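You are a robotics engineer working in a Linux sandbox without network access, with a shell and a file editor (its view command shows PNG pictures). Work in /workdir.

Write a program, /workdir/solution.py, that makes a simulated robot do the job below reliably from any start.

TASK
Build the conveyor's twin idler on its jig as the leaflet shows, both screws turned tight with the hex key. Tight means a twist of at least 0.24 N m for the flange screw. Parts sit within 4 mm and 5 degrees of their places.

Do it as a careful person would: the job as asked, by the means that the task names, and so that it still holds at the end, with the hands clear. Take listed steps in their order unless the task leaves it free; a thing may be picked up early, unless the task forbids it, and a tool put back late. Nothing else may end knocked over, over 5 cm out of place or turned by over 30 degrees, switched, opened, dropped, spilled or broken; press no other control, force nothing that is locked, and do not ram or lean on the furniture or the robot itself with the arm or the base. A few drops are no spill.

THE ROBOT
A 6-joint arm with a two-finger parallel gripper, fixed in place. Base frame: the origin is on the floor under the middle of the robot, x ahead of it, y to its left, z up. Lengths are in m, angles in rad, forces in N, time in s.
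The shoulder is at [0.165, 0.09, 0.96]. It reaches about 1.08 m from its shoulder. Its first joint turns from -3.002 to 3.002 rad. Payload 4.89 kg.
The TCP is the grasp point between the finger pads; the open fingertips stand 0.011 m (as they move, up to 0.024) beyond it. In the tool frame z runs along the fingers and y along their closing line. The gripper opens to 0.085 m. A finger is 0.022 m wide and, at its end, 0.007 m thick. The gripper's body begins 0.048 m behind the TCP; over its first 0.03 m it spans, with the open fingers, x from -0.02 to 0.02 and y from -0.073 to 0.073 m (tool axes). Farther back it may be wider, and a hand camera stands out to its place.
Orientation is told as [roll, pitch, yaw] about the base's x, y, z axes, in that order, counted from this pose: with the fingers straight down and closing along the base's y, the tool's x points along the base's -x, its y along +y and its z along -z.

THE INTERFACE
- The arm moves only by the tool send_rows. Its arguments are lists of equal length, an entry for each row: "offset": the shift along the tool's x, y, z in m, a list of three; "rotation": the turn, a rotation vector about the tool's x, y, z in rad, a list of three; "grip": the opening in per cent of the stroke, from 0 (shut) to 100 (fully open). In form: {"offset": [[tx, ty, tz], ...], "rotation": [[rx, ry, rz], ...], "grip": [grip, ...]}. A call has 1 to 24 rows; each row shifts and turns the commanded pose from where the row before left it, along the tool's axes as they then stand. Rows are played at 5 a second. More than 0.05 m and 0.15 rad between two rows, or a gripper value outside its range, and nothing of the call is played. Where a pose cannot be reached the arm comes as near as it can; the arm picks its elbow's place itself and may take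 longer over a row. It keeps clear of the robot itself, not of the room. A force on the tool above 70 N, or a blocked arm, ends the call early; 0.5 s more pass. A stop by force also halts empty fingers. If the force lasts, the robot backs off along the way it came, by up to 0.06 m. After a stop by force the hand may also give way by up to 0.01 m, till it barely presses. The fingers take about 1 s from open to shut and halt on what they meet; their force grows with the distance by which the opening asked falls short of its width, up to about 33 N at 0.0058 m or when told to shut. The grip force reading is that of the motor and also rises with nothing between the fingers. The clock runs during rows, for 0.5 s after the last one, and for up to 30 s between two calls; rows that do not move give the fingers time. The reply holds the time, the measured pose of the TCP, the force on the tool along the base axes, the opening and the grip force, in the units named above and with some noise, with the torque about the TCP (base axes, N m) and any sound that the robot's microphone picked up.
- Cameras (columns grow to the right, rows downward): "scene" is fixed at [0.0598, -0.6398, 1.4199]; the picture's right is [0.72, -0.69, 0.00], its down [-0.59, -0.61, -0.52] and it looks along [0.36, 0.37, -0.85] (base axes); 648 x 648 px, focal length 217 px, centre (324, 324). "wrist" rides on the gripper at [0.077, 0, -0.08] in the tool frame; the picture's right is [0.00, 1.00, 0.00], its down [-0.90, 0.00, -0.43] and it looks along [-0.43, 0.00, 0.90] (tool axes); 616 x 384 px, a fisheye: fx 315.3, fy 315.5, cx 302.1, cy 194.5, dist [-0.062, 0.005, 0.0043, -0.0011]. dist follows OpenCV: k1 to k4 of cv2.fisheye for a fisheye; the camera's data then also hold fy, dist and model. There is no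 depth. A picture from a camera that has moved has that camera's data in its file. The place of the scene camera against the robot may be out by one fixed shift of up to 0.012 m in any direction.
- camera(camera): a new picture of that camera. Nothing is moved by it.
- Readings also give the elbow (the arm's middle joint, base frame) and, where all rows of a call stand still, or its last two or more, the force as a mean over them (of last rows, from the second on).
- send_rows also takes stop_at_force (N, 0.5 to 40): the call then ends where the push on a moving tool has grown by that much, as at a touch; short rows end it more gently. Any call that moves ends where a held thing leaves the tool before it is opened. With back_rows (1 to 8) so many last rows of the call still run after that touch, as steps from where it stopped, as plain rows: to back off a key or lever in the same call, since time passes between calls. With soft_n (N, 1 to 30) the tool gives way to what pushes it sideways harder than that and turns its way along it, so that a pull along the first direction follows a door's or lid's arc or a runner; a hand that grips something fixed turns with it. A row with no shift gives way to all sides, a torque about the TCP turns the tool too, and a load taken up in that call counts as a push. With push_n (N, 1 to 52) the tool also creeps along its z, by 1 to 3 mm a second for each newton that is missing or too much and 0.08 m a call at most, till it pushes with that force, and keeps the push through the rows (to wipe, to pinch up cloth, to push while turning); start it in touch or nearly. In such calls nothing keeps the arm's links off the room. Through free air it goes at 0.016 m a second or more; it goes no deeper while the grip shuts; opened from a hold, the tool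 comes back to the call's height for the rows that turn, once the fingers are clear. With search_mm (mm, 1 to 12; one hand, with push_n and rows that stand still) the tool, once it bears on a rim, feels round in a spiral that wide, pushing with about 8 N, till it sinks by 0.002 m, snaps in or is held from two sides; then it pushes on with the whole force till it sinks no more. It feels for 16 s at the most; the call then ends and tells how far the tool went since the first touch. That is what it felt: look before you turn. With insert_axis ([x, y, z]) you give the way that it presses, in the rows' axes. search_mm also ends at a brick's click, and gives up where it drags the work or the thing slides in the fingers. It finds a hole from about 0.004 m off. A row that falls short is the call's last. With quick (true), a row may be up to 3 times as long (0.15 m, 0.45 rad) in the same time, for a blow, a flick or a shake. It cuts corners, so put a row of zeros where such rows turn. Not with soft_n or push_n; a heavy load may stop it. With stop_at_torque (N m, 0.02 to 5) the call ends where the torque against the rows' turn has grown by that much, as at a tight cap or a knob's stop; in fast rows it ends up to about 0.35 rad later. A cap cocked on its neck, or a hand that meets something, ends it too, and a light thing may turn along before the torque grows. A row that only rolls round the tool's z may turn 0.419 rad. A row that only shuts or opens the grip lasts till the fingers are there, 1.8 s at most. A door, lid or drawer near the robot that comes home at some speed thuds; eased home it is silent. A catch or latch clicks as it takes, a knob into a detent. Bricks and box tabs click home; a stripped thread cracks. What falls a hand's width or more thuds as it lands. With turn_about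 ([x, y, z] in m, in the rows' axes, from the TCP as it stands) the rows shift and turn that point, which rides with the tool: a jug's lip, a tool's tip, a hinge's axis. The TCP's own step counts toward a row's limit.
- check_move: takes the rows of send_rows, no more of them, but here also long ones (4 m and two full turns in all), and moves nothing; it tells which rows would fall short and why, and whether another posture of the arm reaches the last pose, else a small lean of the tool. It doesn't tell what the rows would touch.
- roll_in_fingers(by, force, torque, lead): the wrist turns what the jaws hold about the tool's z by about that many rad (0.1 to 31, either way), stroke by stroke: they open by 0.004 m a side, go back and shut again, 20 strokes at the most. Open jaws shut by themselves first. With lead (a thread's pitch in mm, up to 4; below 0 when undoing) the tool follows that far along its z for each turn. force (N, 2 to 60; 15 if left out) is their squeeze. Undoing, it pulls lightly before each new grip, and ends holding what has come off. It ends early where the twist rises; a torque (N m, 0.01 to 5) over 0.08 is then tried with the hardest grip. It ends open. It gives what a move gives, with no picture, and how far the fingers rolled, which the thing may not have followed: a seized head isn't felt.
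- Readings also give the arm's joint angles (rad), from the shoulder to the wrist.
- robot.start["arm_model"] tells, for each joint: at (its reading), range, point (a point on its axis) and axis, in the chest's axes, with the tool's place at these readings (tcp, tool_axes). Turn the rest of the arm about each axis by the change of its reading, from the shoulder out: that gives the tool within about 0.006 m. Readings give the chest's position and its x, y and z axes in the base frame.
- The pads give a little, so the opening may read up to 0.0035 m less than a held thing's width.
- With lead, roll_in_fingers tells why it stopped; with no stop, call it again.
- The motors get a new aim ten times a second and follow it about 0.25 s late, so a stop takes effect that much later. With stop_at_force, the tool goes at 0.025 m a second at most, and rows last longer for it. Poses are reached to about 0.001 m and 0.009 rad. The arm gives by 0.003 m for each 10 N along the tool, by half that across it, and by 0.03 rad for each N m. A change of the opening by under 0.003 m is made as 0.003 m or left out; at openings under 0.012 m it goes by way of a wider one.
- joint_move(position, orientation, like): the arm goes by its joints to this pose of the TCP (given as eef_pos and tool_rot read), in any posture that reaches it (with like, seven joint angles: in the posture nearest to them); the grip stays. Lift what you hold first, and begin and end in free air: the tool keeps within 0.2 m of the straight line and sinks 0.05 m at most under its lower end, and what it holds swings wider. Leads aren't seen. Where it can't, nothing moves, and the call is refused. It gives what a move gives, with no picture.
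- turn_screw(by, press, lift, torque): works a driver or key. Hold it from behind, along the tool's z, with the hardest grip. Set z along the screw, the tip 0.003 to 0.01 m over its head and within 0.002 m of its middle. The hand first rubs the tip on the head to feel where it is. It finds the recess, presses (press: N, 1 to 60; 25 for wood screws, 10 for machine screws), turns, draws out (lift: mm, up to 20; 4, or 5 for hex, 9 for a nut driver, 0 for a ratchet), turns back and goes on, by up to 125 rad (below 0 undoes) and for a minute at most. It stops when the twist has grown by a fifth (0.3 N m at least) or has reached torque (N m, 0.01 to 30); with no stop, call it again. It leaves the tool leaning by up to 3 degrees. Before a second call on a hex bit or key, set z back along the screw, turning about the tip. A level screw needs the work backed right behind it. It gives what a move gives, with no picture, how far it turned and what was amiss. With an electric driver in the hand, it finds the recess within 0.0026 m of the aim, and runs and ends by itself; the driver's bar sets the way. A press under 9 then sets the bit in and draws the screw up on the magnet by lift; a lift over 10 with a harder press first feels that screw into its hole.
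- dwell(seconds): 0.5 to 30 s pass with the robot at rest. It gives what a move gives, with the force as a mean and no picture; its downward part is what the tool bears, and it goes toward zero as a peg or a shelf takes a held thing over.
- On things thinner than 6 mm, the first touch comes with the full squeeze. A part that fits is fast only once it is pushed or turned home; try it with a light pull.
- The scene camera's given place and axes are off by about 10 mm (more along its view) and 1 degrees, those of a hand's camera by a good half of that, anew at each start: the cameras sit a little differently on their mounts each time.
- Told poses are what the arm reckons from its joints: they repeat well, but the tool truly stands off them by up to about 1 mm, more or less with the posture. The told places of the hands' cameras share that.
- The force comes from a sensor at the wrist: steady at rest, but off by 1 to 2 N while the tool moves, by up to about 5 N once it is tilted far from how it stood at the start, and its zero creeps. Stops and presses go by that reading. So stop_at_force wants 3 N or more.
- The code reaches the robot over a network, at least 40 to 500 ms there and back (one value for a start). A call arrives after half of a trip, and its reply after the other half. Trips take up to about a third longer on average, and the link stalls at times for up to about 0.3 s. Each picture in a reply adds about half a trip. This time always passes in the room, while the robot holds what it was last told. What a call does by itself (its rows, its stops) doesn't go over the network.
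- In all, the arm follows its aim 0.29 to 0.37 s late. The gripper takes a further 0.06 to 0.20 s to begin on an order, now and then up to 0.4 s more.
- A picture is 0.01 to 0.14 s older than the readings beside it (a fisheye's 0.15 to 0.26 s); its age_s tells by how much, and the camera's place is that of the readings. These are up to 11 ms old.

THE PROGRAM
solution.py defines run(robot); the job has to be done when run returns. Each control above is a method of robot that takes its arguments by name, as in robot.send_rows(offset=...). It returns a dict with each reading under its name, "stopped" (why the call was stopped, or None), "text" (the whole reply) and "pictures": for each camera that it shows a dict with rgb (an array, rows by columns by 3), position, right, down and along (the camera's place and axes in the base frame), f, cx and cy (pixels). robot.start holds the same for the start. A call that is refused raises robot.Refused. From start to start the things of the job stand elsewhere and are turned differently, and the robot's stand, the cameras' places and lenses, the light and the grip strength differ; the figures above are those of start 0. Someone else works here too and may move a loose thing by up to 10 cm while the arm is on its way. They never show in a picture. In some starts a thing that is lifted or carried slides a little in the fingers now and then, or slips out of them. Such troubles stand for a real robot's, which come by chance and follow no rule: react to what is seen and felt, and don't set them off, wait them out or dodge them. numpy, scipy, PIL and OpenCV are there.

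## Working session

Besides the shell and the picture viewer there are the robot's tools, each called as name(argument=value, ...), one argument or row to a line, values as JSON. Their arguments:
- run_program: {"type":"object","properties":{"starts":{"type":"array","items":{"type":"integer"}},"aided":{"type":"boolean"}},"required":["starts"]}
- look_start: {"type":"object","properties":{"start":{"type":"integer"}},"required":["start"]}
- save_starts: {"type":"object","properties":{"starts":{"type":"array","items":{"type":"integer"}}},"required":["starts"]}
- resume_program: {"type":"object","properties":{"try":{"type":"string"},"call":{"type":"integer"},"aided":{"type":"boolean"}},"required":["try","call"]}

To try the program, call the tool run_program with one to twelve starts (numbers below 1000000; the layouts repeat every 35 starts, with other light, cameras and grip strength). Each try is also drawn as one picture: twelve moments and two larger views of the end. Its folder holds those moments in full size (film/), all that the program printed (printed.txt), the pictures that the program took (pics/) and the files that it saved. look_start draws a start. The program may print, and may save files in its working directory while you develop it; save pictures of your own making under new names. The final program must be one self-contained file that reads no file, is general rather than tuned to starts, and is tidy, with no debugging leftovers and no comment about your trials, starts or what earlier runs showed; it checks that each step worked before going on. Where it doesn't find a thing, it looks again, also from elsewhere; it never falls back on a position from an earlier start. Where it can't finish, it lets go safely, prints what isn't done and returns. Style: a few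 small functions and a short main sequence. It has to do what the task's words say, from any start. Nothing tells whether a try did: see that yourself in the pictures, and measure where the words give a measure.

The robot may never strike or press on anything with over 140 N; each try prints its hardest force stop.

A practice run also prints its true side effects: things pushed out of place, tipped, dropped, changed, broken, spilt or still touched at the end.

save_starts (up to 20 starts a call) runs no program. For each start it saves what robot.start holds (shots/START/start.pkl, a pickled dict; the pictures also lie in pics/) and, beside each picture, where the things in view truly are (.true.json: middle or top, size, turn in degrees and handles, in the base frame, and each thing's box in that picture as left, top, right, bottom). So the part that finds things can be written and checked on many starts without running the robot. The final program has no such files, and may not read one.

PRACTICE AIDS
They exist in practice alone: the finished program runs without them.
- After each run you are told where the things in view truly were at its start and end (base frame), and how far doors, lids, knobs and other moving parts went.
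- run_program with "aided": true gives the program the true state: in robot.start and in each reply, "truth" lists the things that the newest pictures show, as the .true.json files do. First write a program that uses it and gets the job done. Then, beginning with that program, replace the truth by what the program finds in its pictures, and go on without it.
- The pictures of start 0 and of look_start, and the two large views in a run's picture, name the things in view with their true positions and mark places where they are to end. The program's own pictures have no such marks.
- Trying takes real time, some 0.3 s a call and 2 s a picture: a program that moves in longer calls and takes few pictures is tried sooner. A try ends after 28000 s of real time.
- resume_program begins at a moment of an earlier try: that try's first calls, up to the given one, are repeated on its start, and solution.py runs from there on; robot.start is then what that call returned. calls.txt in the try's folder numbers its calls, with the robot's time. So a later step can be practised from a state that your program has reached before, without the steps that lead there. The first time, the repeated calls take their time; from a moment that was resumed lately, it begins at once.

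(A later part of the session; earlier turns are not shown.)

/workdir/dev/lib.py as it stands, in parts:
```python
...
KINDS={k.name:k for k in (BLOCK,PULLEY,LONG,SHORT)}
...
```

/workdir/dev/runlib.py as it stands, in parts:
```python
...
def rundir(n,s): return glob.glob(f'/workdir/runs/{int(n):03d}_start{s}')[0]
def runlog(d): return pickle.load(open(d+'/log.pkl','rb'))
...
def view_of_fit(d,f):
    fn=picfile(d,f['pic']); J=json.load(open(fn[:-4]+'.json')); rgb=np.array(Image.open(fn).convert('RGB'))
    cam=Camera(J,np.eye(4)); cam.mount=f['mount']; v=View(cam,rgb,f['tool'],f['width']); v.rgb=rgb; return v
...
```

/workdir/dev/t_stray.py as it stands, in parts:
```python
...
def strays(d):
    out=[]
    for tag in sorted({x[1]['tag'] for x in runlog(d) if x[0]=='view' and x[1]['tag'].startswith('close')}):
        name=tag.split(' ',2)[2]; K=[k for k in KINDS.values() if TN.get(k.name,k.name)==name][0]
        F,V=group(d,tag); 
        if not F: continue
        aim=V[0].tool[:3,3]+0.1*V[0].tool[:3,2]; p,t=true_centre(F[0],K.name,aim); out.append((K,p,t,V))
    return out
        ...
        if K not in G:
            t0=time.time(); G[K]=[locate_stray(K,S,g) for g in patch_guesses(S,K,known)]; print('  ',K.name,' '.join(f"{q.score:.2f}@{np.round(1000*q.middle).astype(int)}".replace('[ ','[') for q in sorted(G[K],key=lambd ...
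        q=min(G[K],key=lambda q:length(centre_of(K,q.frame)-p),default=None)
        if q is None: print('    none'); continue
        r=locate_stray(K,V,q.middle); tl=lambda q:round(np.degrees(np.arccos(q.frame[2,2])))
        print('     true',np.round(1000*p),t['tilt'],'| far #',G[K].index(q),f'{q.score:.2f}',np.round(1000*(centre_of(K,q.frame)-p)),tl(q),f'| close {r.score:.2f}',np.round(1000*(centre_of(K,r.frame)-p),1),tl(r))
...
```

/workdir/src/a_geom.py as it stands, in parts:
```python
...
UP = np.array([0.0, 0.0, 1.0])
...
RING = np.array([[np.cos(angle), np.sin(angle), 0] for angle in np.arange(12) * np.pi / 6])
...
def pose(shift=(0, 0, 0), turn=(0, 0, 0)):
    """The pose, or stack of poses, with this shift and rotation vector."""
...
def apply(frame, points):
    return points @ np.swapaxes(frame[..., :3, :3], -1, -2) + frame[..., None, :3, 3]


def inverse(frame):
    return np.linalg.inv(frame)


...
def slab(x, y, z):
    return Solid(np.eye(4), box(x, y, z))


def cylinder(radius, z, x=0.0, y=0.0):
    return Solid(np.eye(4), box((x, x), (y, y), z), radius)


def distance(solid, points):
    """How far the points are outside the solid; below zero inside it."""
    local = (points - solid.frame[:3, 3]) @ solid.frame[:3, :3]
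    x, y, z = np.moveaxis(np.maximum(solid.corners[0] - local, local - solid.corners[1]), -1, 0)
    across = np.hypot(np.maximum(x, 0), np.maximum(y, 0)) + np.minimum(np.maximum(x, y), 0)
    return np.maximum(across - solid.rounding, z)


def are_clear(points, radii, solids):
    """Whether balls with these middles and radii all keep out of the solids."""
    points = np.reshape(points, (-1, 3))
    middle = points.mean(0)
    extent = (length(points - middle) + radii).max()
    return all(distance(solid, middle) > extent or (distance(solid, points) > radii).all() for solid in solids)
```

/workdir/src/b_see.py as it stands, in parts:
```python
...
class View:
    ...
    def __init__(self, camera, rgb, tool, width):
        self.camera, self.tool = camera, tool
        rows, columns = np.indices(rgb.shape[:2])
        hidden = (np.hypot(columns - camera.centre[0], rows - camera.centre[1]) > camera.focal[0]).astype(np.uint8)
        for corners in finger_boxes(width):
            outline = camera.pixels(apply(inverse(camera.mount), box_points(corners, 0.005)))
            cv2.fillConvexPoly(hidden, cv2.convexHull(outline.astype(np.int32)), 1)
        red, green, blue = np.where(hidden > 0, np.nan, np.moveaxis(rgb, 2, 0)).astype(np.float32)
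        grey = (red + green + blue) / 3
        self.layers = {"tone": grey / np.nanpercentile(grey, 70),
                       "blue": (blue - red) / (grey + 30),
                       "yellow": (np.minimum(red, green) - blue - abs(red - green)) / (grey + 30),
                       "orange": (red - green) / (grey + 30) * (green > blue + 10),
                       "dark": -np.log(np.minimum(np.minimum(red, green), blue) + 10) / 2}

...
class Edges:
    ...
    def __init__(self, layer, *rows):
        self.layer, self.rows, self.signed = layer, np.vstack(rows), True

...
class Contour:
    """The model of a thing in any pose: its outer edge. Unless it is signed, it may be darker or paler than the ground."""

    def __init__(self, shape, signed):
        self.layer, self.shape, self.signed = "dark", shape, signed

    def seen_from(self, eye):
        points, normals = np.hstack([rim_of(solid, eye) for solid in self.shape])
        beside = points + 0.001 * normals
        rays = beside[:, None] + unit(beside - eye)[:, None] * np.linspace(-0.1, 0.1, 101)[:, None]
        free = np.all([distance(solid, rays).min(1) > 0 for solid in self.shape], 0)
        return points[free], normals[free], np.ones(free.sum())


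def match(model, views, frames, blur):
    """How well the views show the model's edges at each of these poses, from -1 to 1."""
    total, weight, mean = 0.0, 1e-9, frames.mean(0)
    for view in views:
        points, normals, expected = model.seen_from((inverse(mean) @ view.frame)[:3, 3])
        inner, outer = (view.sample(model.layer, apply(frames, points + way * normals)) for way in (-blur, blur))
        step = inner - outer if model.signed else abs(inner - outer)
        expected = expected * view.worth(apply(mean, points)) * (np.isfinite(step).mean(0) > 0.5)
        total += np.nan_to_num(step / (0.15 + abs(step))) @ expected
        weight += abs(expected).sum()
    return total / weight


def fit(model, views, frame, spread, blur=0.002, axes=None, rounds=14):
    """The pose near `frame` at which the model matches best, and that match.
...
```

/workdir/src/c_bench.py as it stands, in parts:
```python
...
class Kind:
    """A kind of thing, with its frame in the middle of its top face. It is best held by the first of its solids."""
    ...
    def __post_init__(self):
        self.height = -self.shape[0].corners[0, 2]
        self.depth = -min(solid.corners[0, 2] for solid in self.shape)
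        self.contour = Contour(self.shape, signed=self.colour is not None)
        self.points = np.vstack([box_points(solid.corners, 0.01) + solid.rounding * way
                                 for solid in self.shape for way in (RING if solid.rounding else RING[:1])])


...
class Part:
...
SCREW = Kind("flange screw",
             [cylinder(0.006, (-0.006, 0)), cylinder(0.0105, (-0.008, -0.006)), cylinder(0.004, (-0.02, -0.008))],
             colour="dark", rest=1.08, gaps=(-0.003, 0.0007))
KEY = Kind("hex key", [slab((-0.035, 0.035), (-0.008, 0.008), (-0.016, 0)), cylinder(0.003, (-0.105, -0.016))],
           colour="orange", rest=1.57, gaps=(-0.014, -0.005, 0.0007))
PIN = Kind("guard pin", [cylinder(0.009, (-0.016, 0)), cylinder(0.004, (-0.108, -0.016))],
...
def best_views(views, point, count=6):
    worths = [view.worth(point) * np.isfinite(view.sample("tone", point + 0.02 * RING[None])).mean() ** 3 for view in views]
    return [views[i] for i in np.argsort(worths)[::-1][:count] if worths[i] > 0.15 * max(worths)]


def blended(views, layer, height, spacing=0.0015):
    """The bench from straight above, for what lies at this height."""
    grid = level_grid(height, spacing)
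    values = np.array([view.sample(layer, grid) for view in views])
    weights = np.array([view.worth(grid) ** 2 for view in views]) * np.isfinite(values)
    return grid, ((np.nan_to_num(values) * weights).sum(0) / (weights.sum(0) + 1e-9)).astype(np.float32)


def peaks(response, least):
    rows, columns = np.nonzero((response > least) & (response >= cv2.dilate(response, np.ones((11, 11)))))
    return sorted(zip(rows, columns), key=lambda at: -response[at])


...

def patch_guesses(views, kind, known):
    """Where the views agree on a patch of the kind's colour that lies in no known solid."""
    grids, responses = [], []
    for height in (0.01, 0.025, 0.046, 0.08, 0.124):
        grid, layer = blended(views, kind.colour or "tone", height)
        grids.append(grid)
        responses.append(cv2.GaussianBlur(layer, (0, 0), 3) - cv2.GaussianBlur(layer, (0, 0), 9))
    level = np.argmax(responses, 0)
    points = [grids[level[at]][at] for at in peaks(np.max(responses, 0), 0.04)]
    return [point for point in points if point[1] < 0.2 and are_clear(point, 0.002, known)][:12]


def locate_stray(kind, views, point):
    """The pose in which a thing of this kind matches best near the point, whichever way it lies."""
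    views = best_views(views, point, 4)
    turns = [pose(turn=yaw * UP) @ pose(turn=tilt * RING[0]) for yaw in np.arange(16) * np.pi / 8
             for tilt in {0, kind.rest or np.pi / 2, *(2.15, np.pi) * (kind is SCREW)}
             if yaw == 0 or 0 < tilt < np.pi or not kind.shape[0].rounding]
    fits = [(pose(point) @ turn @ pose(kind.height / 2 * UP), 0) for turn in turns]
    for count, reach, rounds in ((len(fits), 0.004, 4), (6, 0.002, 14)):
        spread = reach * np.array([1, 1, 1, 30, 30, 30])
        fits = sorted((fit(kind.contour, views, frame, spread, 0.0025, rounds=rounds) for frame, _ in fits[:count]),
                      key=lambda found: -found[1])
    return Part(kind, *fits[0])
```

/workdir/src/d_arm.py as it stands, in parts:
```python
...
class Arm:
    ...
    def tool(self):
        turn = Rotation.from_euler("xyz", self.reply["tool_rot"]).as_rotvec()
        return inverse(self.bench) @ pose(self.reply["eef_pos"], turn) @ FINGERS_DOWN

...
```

View /workdir/pics/look.png

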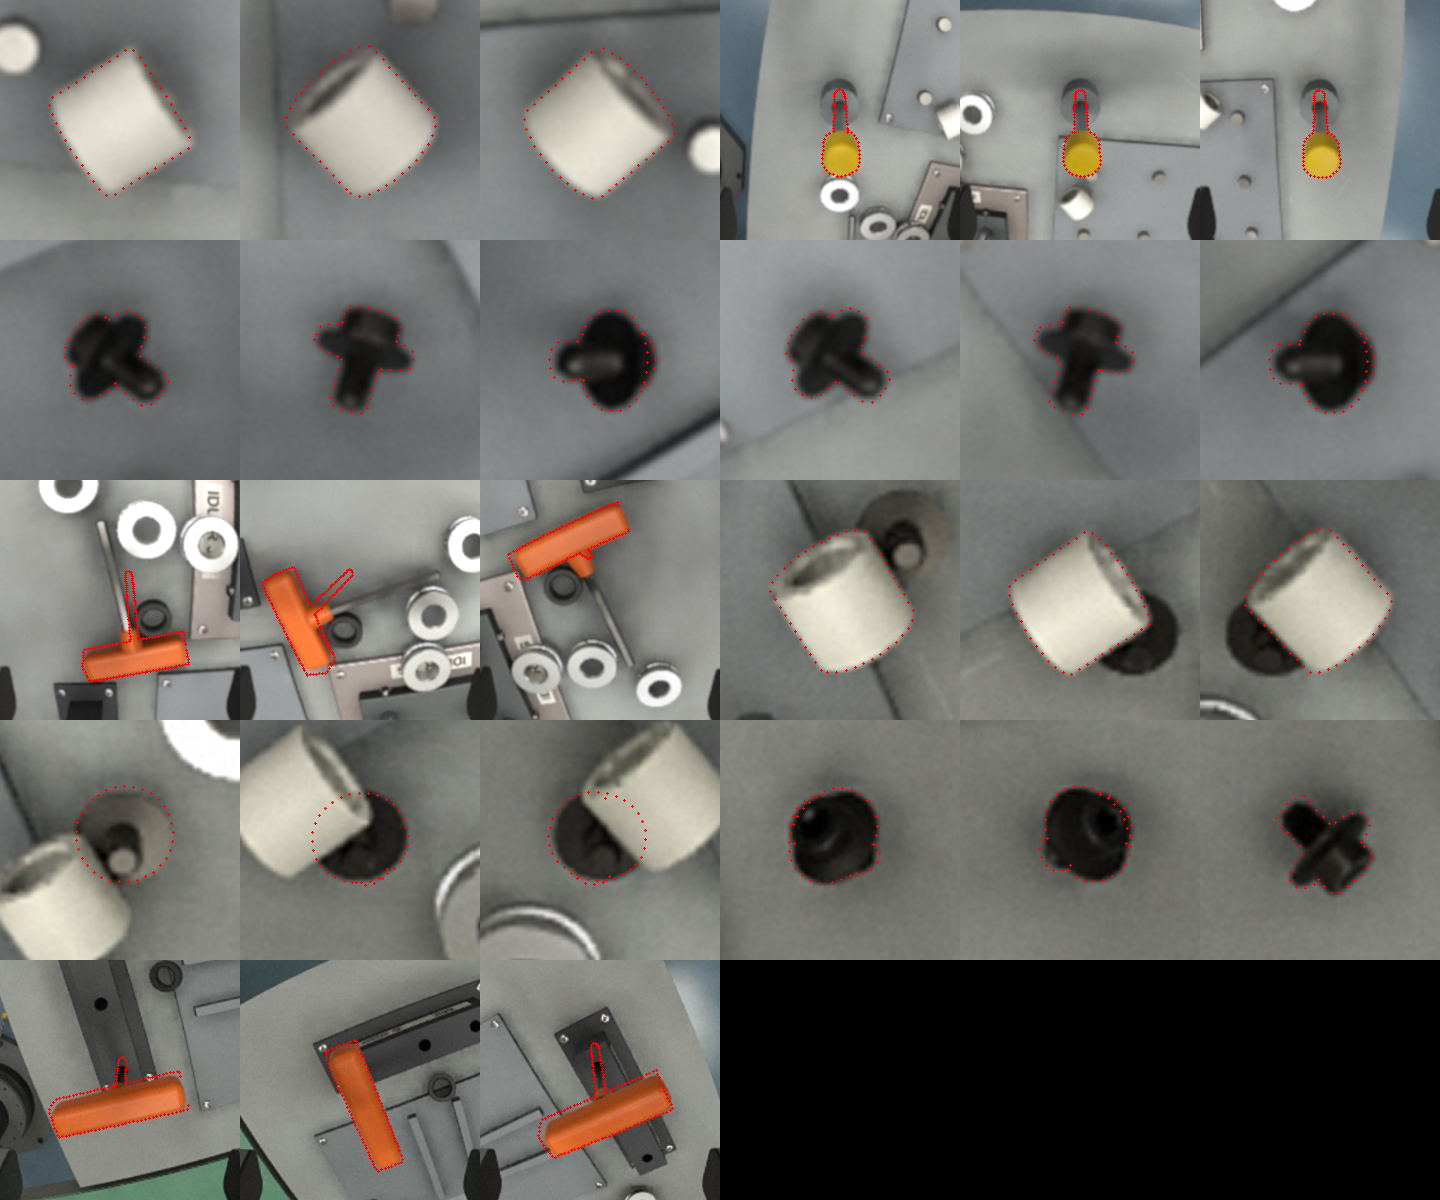

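```bash
cd /workdir && python - <<'E'
p='src/b_see.py'; s=open(p).read()
s=s.replace("self.layer, self.rows, self.signed = layer, np.vstack(rows), True","self.layer, self.rows = layer, np.vstack(rows)")
s=s.replace('''    """The model of a thing in any pose: its outer edge. Unless it is signed, it may be darker or paler than the ground."""

    def __init__(self, shape, signed):
        self.layer, self.shape, self.signed = "dark", shape, signed
''','''    """The model of a thing in any pose: its outer edge, with a step of 1 if it is darker than the bench, else -1."""

    def __init__(self, shape, step):
        self.layer, self.shape, self.step = "dark", shape, step
''')
s=s.replace("np.ones(free.sum())","np.full(free.sum(), self.step)")
s=s.replace("step = inner - outer if model.signed else abs(inner - outer)","step = inner - outer")
open(p,'w').write(s)
p='src/c_bench.py'; s=open(p).read()
s=s.replace("Contour(self.shape, signed=self.colour is not None)","Contour(self.shape, 1 if self.colour else -1)")
s=s.replace('''KEY = Kind("hex key", [slab((-0.035, 0.035), (-0.008, 0.008), (-0.016, 0)), cylinder(0.003, (-0.105, -0.016))],
''','''KEY = Kind("hex key", [slab((-0.035, 0.035), (-0.008, 0.008), (-0.016, 0)), cylinder(0.0055, (-0.026, -0.016)),
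                       cylinder(0.003, (-0.105, -0.026))],
''')
s=s[:s.index("def patch_guesses")]+'''def patch_guesses(views, kind, known):
    """Where the views agree on a patch of the kind's colour that lies in no known solid."""
    grids, responses, blur = [], [], 3 + 100 * np.ptp(kind.shape[0].corners[:, 0])
    for height in (0.01, 0.025, 0.046, 0.08, 0.124):
        grid, layer = blended(views, kind.colour or "tone", height)
        grids.append(grid)
        responses.append(cv2.GaussianBlur(layer, (0, 0), blur) - cv2.GaussianBlur(layer, (0, 0), 3 * blur))
    level = np.argmax(responses, 0)
    points = [grids[level[at]][at] for at in peaks(np.max(responses, 0), 0.04)]
    return [point for point in points if abs(point[1] + 0.03) < 0.23 and are_clear(point, 0.002, known)][:12]


def locate_stray(kind, views, point, known):
    """The best match near the point for a thing of this kind that rests on a known solid, whichever way it lies."""
    views = best_views(views, point, 4)
    turns = [pose(turn=yaw * UP) @ pose(turn=tilt * RING[0]) for yaw in np.arange(16) * np.pi / 8
             for tilt in {0, kind.rest or np.pi / 2, *(2.15, np.pi) * (kind is SCREW)}
             if yaw == 0 or 0 < tilt < np.pi or not kind.shape[0].rounding]
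    parts = [Part(kind, pose(point) @ turn @ pose(kind.height / 2 * UP)) for turn in turns]
    for count, reach, rounds in ((len(parts), 0.004, 4), (6, 0.002, 14)):
        spread = reach * np.array([1, 1, 1, 30, 30, 30])
        parts = [Part(kind, *fit(kind.contour, views, part.frame, spread, 0.0025, rounds=rounds)) for part in parts[:count]]
        for part in parts:
            gap = min(distance(solid, apply(part.frame, kind.points)).min() for solid in known)
            part.score -= 10 * max(0, abs(gap) - 2 * reach)
        parts.sort(key=lambda part: -part.score)
    return parts[0]
'''
open(p,'w').write(s)
p='dev/t_stray.py'; s=open(p).read()
s=s.replace("locate_stray(K,S,g)","locate_stray(K,S,g,known)").replace("locate_stray(K,V,q.middle)","locate_stray(K,V,q.middle,known)").replace("; out.append((K,p,t,V))","\n        if p is not None and not (t['tilt']<10): out.append((K,p,t,V))")
open(p,'w').write(s)
E
cd dev; export OMP_NUM_THREADS=1; python t_stray.py 21 0 11 > /tmp/a 2>&1 & python t_stray.py 21 2 14 > /tmp/b 2>&1; wait; cat /tmp/a /tmp/b | cut -c1-150
```

```text
0 parts 11 []
   long spacer 0.64@[-187   46   18] 0.34@[-39  33  10] 0.27@[ -2 -183   25] 0.24@[ 16 -185   24] 0.22@[-104 -183   31] 9s
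     true [-187.   46.   18.] 90 | far # 0 0.64 [ 0. -0.  1.] 90 | close 0.63 [ 0.3 -0.1  1.1] 91
   flange screw 0.72@[-245  -21   13] 0.69@[82 69  6] 0.44@[ 12 -223   67] 0.39@[-308  -84   16] 0.35@[-15 -190   50] 21s
     true [87. 72. 10.] 125 | far # 1 0.69 [ 0. -1. -0.] 122 | close 0.73 [ 0.5 -0.6  1.2] 125
     true [-239.  -24.   17.] 119 | far # 0 0.72 [-0. -0. -1.] 117 | close 0.75 [-0.5 -0.1  0.3] 118
   hex key 0.32@[-360 -121    1] 0.30@[-6 42  8] 0.27@[-359  134    0] 0.25@[-357 -208    9] 0.16@[-365 -152    4] 30s
     true [ 7. 82.  9.] 83 | far # 0 0.30 [-4.  3.  3.] 94 | close 0.34 [-0.6  1.8 -2.2] 81
11 parts 11 []
   flange screw 0.47@[228  -2   2] 0.43@[1 52 17] 0.41@[-293   18   23] 0.38@[-85  93  -6] 0.38@[ -6 -249   74] 21s
     true [229.  -1.  16.] 180 | far # 1 0.47 [-1. -2. -7.] 173 | close 0.57 [-0.1  0.4 -6.6] 13
2 parts 10 []
   long spacer 0.43@[120  44  19] 0.35@[-8 38 20] 0.32@[-37  32   6] 0.31@[16 33 11] 0.22@[-261 -229   81] 10s
     true [119.  46.  17.] 90 | far # 0 0.43 [ 1. -2.  2.] 77 | close 0.48 [-0.4  0.8  1.3] 100
   flange screw 0.71@[-280   27   11] 0.69@[-235   17   12] 0.43@[ 96 -104   16] 0.43@[-142 -233   67] 0.38@[-179 -233   64] 21s
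     true [-239.   13.   15.] 126 | far # 0 0.69 [-0.  0.  1.] 122 | close 0.75 [-0.   0.3  0.9] 125
     true [-285.   24.   15.] 125 | far # 1 0.71 [ 0. -0. -0.] 121 | close 0.74 [-0.1 -0.2  0.7] 124
   hex key 0.35@[-84  78  10] 0.29@[-360 -129   -1] 0.22@[-358  133    5] 0.16@[-343  202    7] 0.12@[-340 -216    8] 34s
     true [-43.  91.   7.] 90 | far # 0 0.35 [ 3. -5.  2.] 90 | close 0.34 [ 2.5 -4.2  1.8] 91
14 parts 11 [('pu', np.float64(0.47))]
   long spacer 0.63@[-249  -68   18] 0.43@[329 120  31] 0.35@[-20  32   7] 0.35@[-18  32   6] 0.34@[38 32  8] 10s
     true [-249.  -67.   18.] 91 | far # 0 0.63 [-0. -1. -0.] 87 | close 0.60 [-0.2 -0.3 -0. ] 89
   flange screw 0.77@[20 -76  11] 0.45@[77 -6 24] 0.45@[-47 -253   67] 0.44@[-81 -249   63] 0.44@[-85 -228   83] 20s
     true [-244.  -84.   10.] 180 | far # 1 0.42 [-0. -1. -7.] 21 | close 0.44 [-0.6 -0.  -1.6] 164
     true [ 16. -79.   8.] 58 | far # 0 0.77 [-0. -0. -1.] 57 | close 0.77 [-0.   0.1 -0.4] 59
```

```bash
cd /workdir && python - <<'E'
p='src/b_see.py'; s=open(p).read()
s=s.replace("self.layer, self.rows = layer, np.vstack(rows)","self.layer, self.rows, self.glossy = layer, np.vstack(rows), False")
s=s.replace('''    """The model of a thing in any pose: its outer edge, with a step of 1 if it is darker than the bench, else -1."""

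    def __init__(self, shape, step):
        self.layer, self.shape, self.step = "dark", shape, step
''','''    """The model of a thing in any pose: its outer edge. A glossy thing may be darker or paler than the bench."""

    def __init__(self, shape, pale, glossy):
        self.layer, self.shape, self.step, self.glossy = "dark", shape, -1 if pale else 1, glossy
''')
s=s.replace("step = inner - outer\n","step = abs(inner - outer) if model.glossy else inner - outer\n")
s=s.replace('''"yellow": (np.minimum(red, green) - blue - abs(red - green)) / (grey + 30),''','''"yellow": np.maximum(np.minimum(red, green) - blue - abs(red - green), 0) / (grey + 30),''')
s=s.replace('''"orange": (red - green) / (grey''','''"orange": np.maximum(red - green, 0) / (grey''')
open(p,'w').write(s)
p='src/c_bench.py'; s=open(p).read()
s=s.replace("Contour(self.shape, 1 if self.colour else -1)","Contour(self.shape, pale=not self.colour, glossy=self.is_long)")
s=s.replace("        self.contour =","        self.is_long = self.depth > 0.05\n        self.contour =")
s=s.replace('''            gap = min(distance(solid, apply(part.frame, kind.points)).min() for solid in known)
            part.score -= 10 * max(0, abs(gap) - 2 * reach)
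''','''            part.score -= 20 * max(0, abs(gap_under(part, known)) - reach)
''')
s=s.replace('''def locate_stray(''','''def gap_under(part, known):
    """How far the part would have to sink to rest on a known solid, up to 0.02 either way."""
    points = apply(part.frame, part.kind.points)
    near = [solid for solid in known if distance(solid, points).min() < 0.02]
    return next((gap for gap in np.arange(-0.02, 0.02, 0.001) if not are_clear(points - gap * UP, 0, near)), 0.02)


def locate_stray(''')
open(p,'w').write(s)
E
cd dev; export OMP_NUM_THREADS=1; python t_stray.py 21 0 11 > /tmp/a 2>&1 & python t_stray.py 21 2 14 > /tmp/b 2>&1; wait; cat /tmp/a /tmp/b | cut -c1-150 | grep -v "long\|parts"
cat > t_inhand.py <<'E'
from runlib import *
np.set_printoptions(suppress=True,linewidth=200)
for s in (0,2,11,14):
    d=rundir(21,s)
    for x in runlog(d):
        if x[0]=='view' and x[1]['tag']=='hand' and x[1]['held']:
            f=x[1]; K=KINDS[f['held'][0]]; H=f['held'][1]; v=view_of_fit(d,f); G=v.tool@H; out=[]
            if K.edges: continue
            for dx,dr in ((0,0),(0.004,0),(-0.003,0.06),(0,-0.08)):
                A=v.tool@pose(Part(K,H).middle); G2=A@pose((dx,0,0),(0,dr,0))@inverse(A)@G
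                F,sc=fit(K.contour,[v],G2,[0.003,0,0,0,0.05,0],0.002,A)
                tip=np.array([[0,0,-K.depth]]); out.append(f"{sc:.2f} mid {1000*(inverse(v.tool)@(F-G))[0,3]:.1f} tip {1000*(v.tool[:3,0]@(apply(F,tip)-apply(G,tip))[0]):.1f}")
            print(s,K.name[-5:],' | '.join(out))
E
python t_inhand.py
```

```text
     true [-187.   46.   18.] 90 | far # 0 0.64 [ 0. -0.  1.] 90 | close 0.63 [ 0.3 -0.1  1.1] 91
   flange screw 0.72@[-245  -21   13] 0.69@[82 69  6] 0.35@[-310  -83   28] 0.34@[  3 -211   81] 0.26@[-18 -187   46] 21s
     true [87. 72. 10.] 125 | far # 1 0.69 [ 0. -1. -0.] 122 | close 0.73 [ 0.5 -0.6  1.2] 125
     true [-239.  -24.   17.] 119 | far # 0 0.72 [-0. -0. -1.] 117 | close 0.75 [-0.5 -0.1  0.3] 118
   hex key 0.47@[-3 42 12] 5s
     true [ 7. 82.  9.] 83 | far # 0 0.47 [ 2.  3. -1.] 84 | close 0.54 [1.7 1.9 1.7] 84
   flange screw 0.43@[230   3  17] 0.36@[-10 -244   81] 0.32@[-290   22   26] 0.31@[ -4 -221   42] 0.30@[-86  92  -6] 22s
     true [229.  -1.  16.] 180 | far # 1 0.43 [-1. -1. -4.] 47 | close 0.57 [-0.3 -0.7 -1.3] 169
     true [119.  46.  17.] 90 | far # 0 0.43 [ 1. -2.  2.] 77 | close 0.48 [-0.4  0.8  1.3] 100
   flange screw 0.71@[-280   27   11] 0.69@[-235   17   12] 0.41@[92 -96  23] 0.29@[-286  -80   23] 0.27@[115 137  95] 22s
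     true [-239.   13.   15.] 126 | far # 0 0.69 [-0.  0.  1.] 122 | close 0.75 [-0.   0.3  0.9] 125
     true [-285.   24.   15.] 125 | far # 1 0.71 [ 0. -0. -0.] 121 | close 0.74 [-0.1 -0.2  0.7] 124
   hex key 0.49@[-86  82  12] 0.23@[-92  37 116] 9s
     true [-43.  91.   7.] 90 | far # 0 0.49 [ 1. -0.  1.] 85 | close 0.50 [ 0.6  0.5 -0. ] 92
     true [-249.  -67.   18.] 91 | far # 0 0.63 [-0. -1. -0.] 88 | close 0.60 [-0.2 -0.3  0.1] 89
   flange screw 0.76@[20 -76  11] 0.42@[-245  -85    1] 0.29@[77 -7 19] 0.27@[-55 -240   81] 0.20@[-42 -224   37] 20s
     true [-244.  -84.   10.] 180 | far # 1 0.42 [ 0. -0. -2.] 173 | close 0.44 [-0.1 -0.8 -0.4] 174
     true [ 16. -79.   8.] 58 | far # 0 0.76 [-0. -0. -1.] 57 | close 0.77 [ 0.1  0.  -0.4] 58
0 screw 0.81 mid -0.3 tip -0.3 | 0.81 mid -0.3 tip -0.4 | 0.81 mid -0.2 tip -0.3 | 0.81 mid -0.2 tip -0.3
0 screw 0.83 mid 0.5 tip 0.8 | 0.83 mid 0.6 tip 0.8 | 0.83 mid 0.5 tip 1.1 | 0.83 mid 0.5 tip 0.8
0 x key 0.58 mid -1.6 tip 15.0 | 0.56 mid -0.9 tip 15.7 | 0.58 mid -1.8 tip 14.8 | 0.58 mid -1.6 tip 1.9
0 d pin 0.58 mid 1.0 tip -3.4 | 0.59 mid 0.8 tip -2.9 | 0.59 mid 1.2 tip -2.6 | 0.58 mid 1.0 tip -3.4
2 screw 0.85 mid -0.1 tip 1.0 | 0.85 mid 0.1 tip 1.2 | 0.85 mid -0.2 tip 0.9 | 0.85 mid -0.1 tip 0.8
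2 screw 0.84 mid -0.2 tip 0.2 | 0.84 mid -0.1 tip 0.2 | 0.84 mid -0.1 tip 0.3 | 0.84 mid -0.2 tip 0.2
2 x key 0.59 mid -1.3 tip 14.6 | 0.57 mid -1.1 tip 15.5 | 0.59 mid -1.4 tip 14.8 | 0.71 mid 0.2 tip -25.5
2 d pin 0.65 mid 2.9 tip -23.7 | 0.64 mid 2.1 tip -20.4 | 0.68 mid 4.3 tip -29.5 | 0.63 mid 2.4 tip -16.3
11 screw 0.84 mid 0.6 tip 0.6 | 0.84 mid 0.6 tip 0.5 | 0.79 mid 0.6 tip 0.2 | 0.84 mid 0.6 tip 0.5
11 screw 0.80 mid 1.9 tip -0.3 | 0.81 mid 1.5 tip -1.0 | 0.79 mid 2.2 tip 0.2 | 0.80 mid 1.9 tip -0.3
11 x key 0.60 mid -1.5 tip 1.7 | 0.60 mid -1.4 tip 1.7 | 0.57 mid -1.3 tip 13.8 | 0.66 mid -1.4 tip -10.7
11 d pin 0.63 mid 2.0 tip -2.3 | 0.63 mid 1.9 tip -2.2 | 0.62 mid 2.3 tip -2.6 | 0.63 mid 2.0 tip -2.9
14 screw 0.84 mid -0.2 tip 0.0 | 0.84 mid -0.2 tip 0.1 | 0.84 mid -0.1 tip 0.2 | 0.84 mid -0.3 tip 0.1
14 screw 0.82 mid -0.1 tip -0.4 | 0.82 mid -0.1 tip -0.3 | 0.82 mid 0.0 tip -0.1 | 0.82 mid -0.1 tip -0.2
14 x key 0.59 mid -1.4 tip 14.2 | 0.57 mid -1.7 tip 2.3 | 0.59 mid -1.4 tip 14.4 | 0.56 mid -1.3 tip -0.5
14 d pin 0.67 mid 3.7 tip -26.6 | 0.63 mid 1.2 tip -1.4 | 0.66 mid 4.1 tip -23.8 | 0.66 mid 3.5 tip -24.2
```

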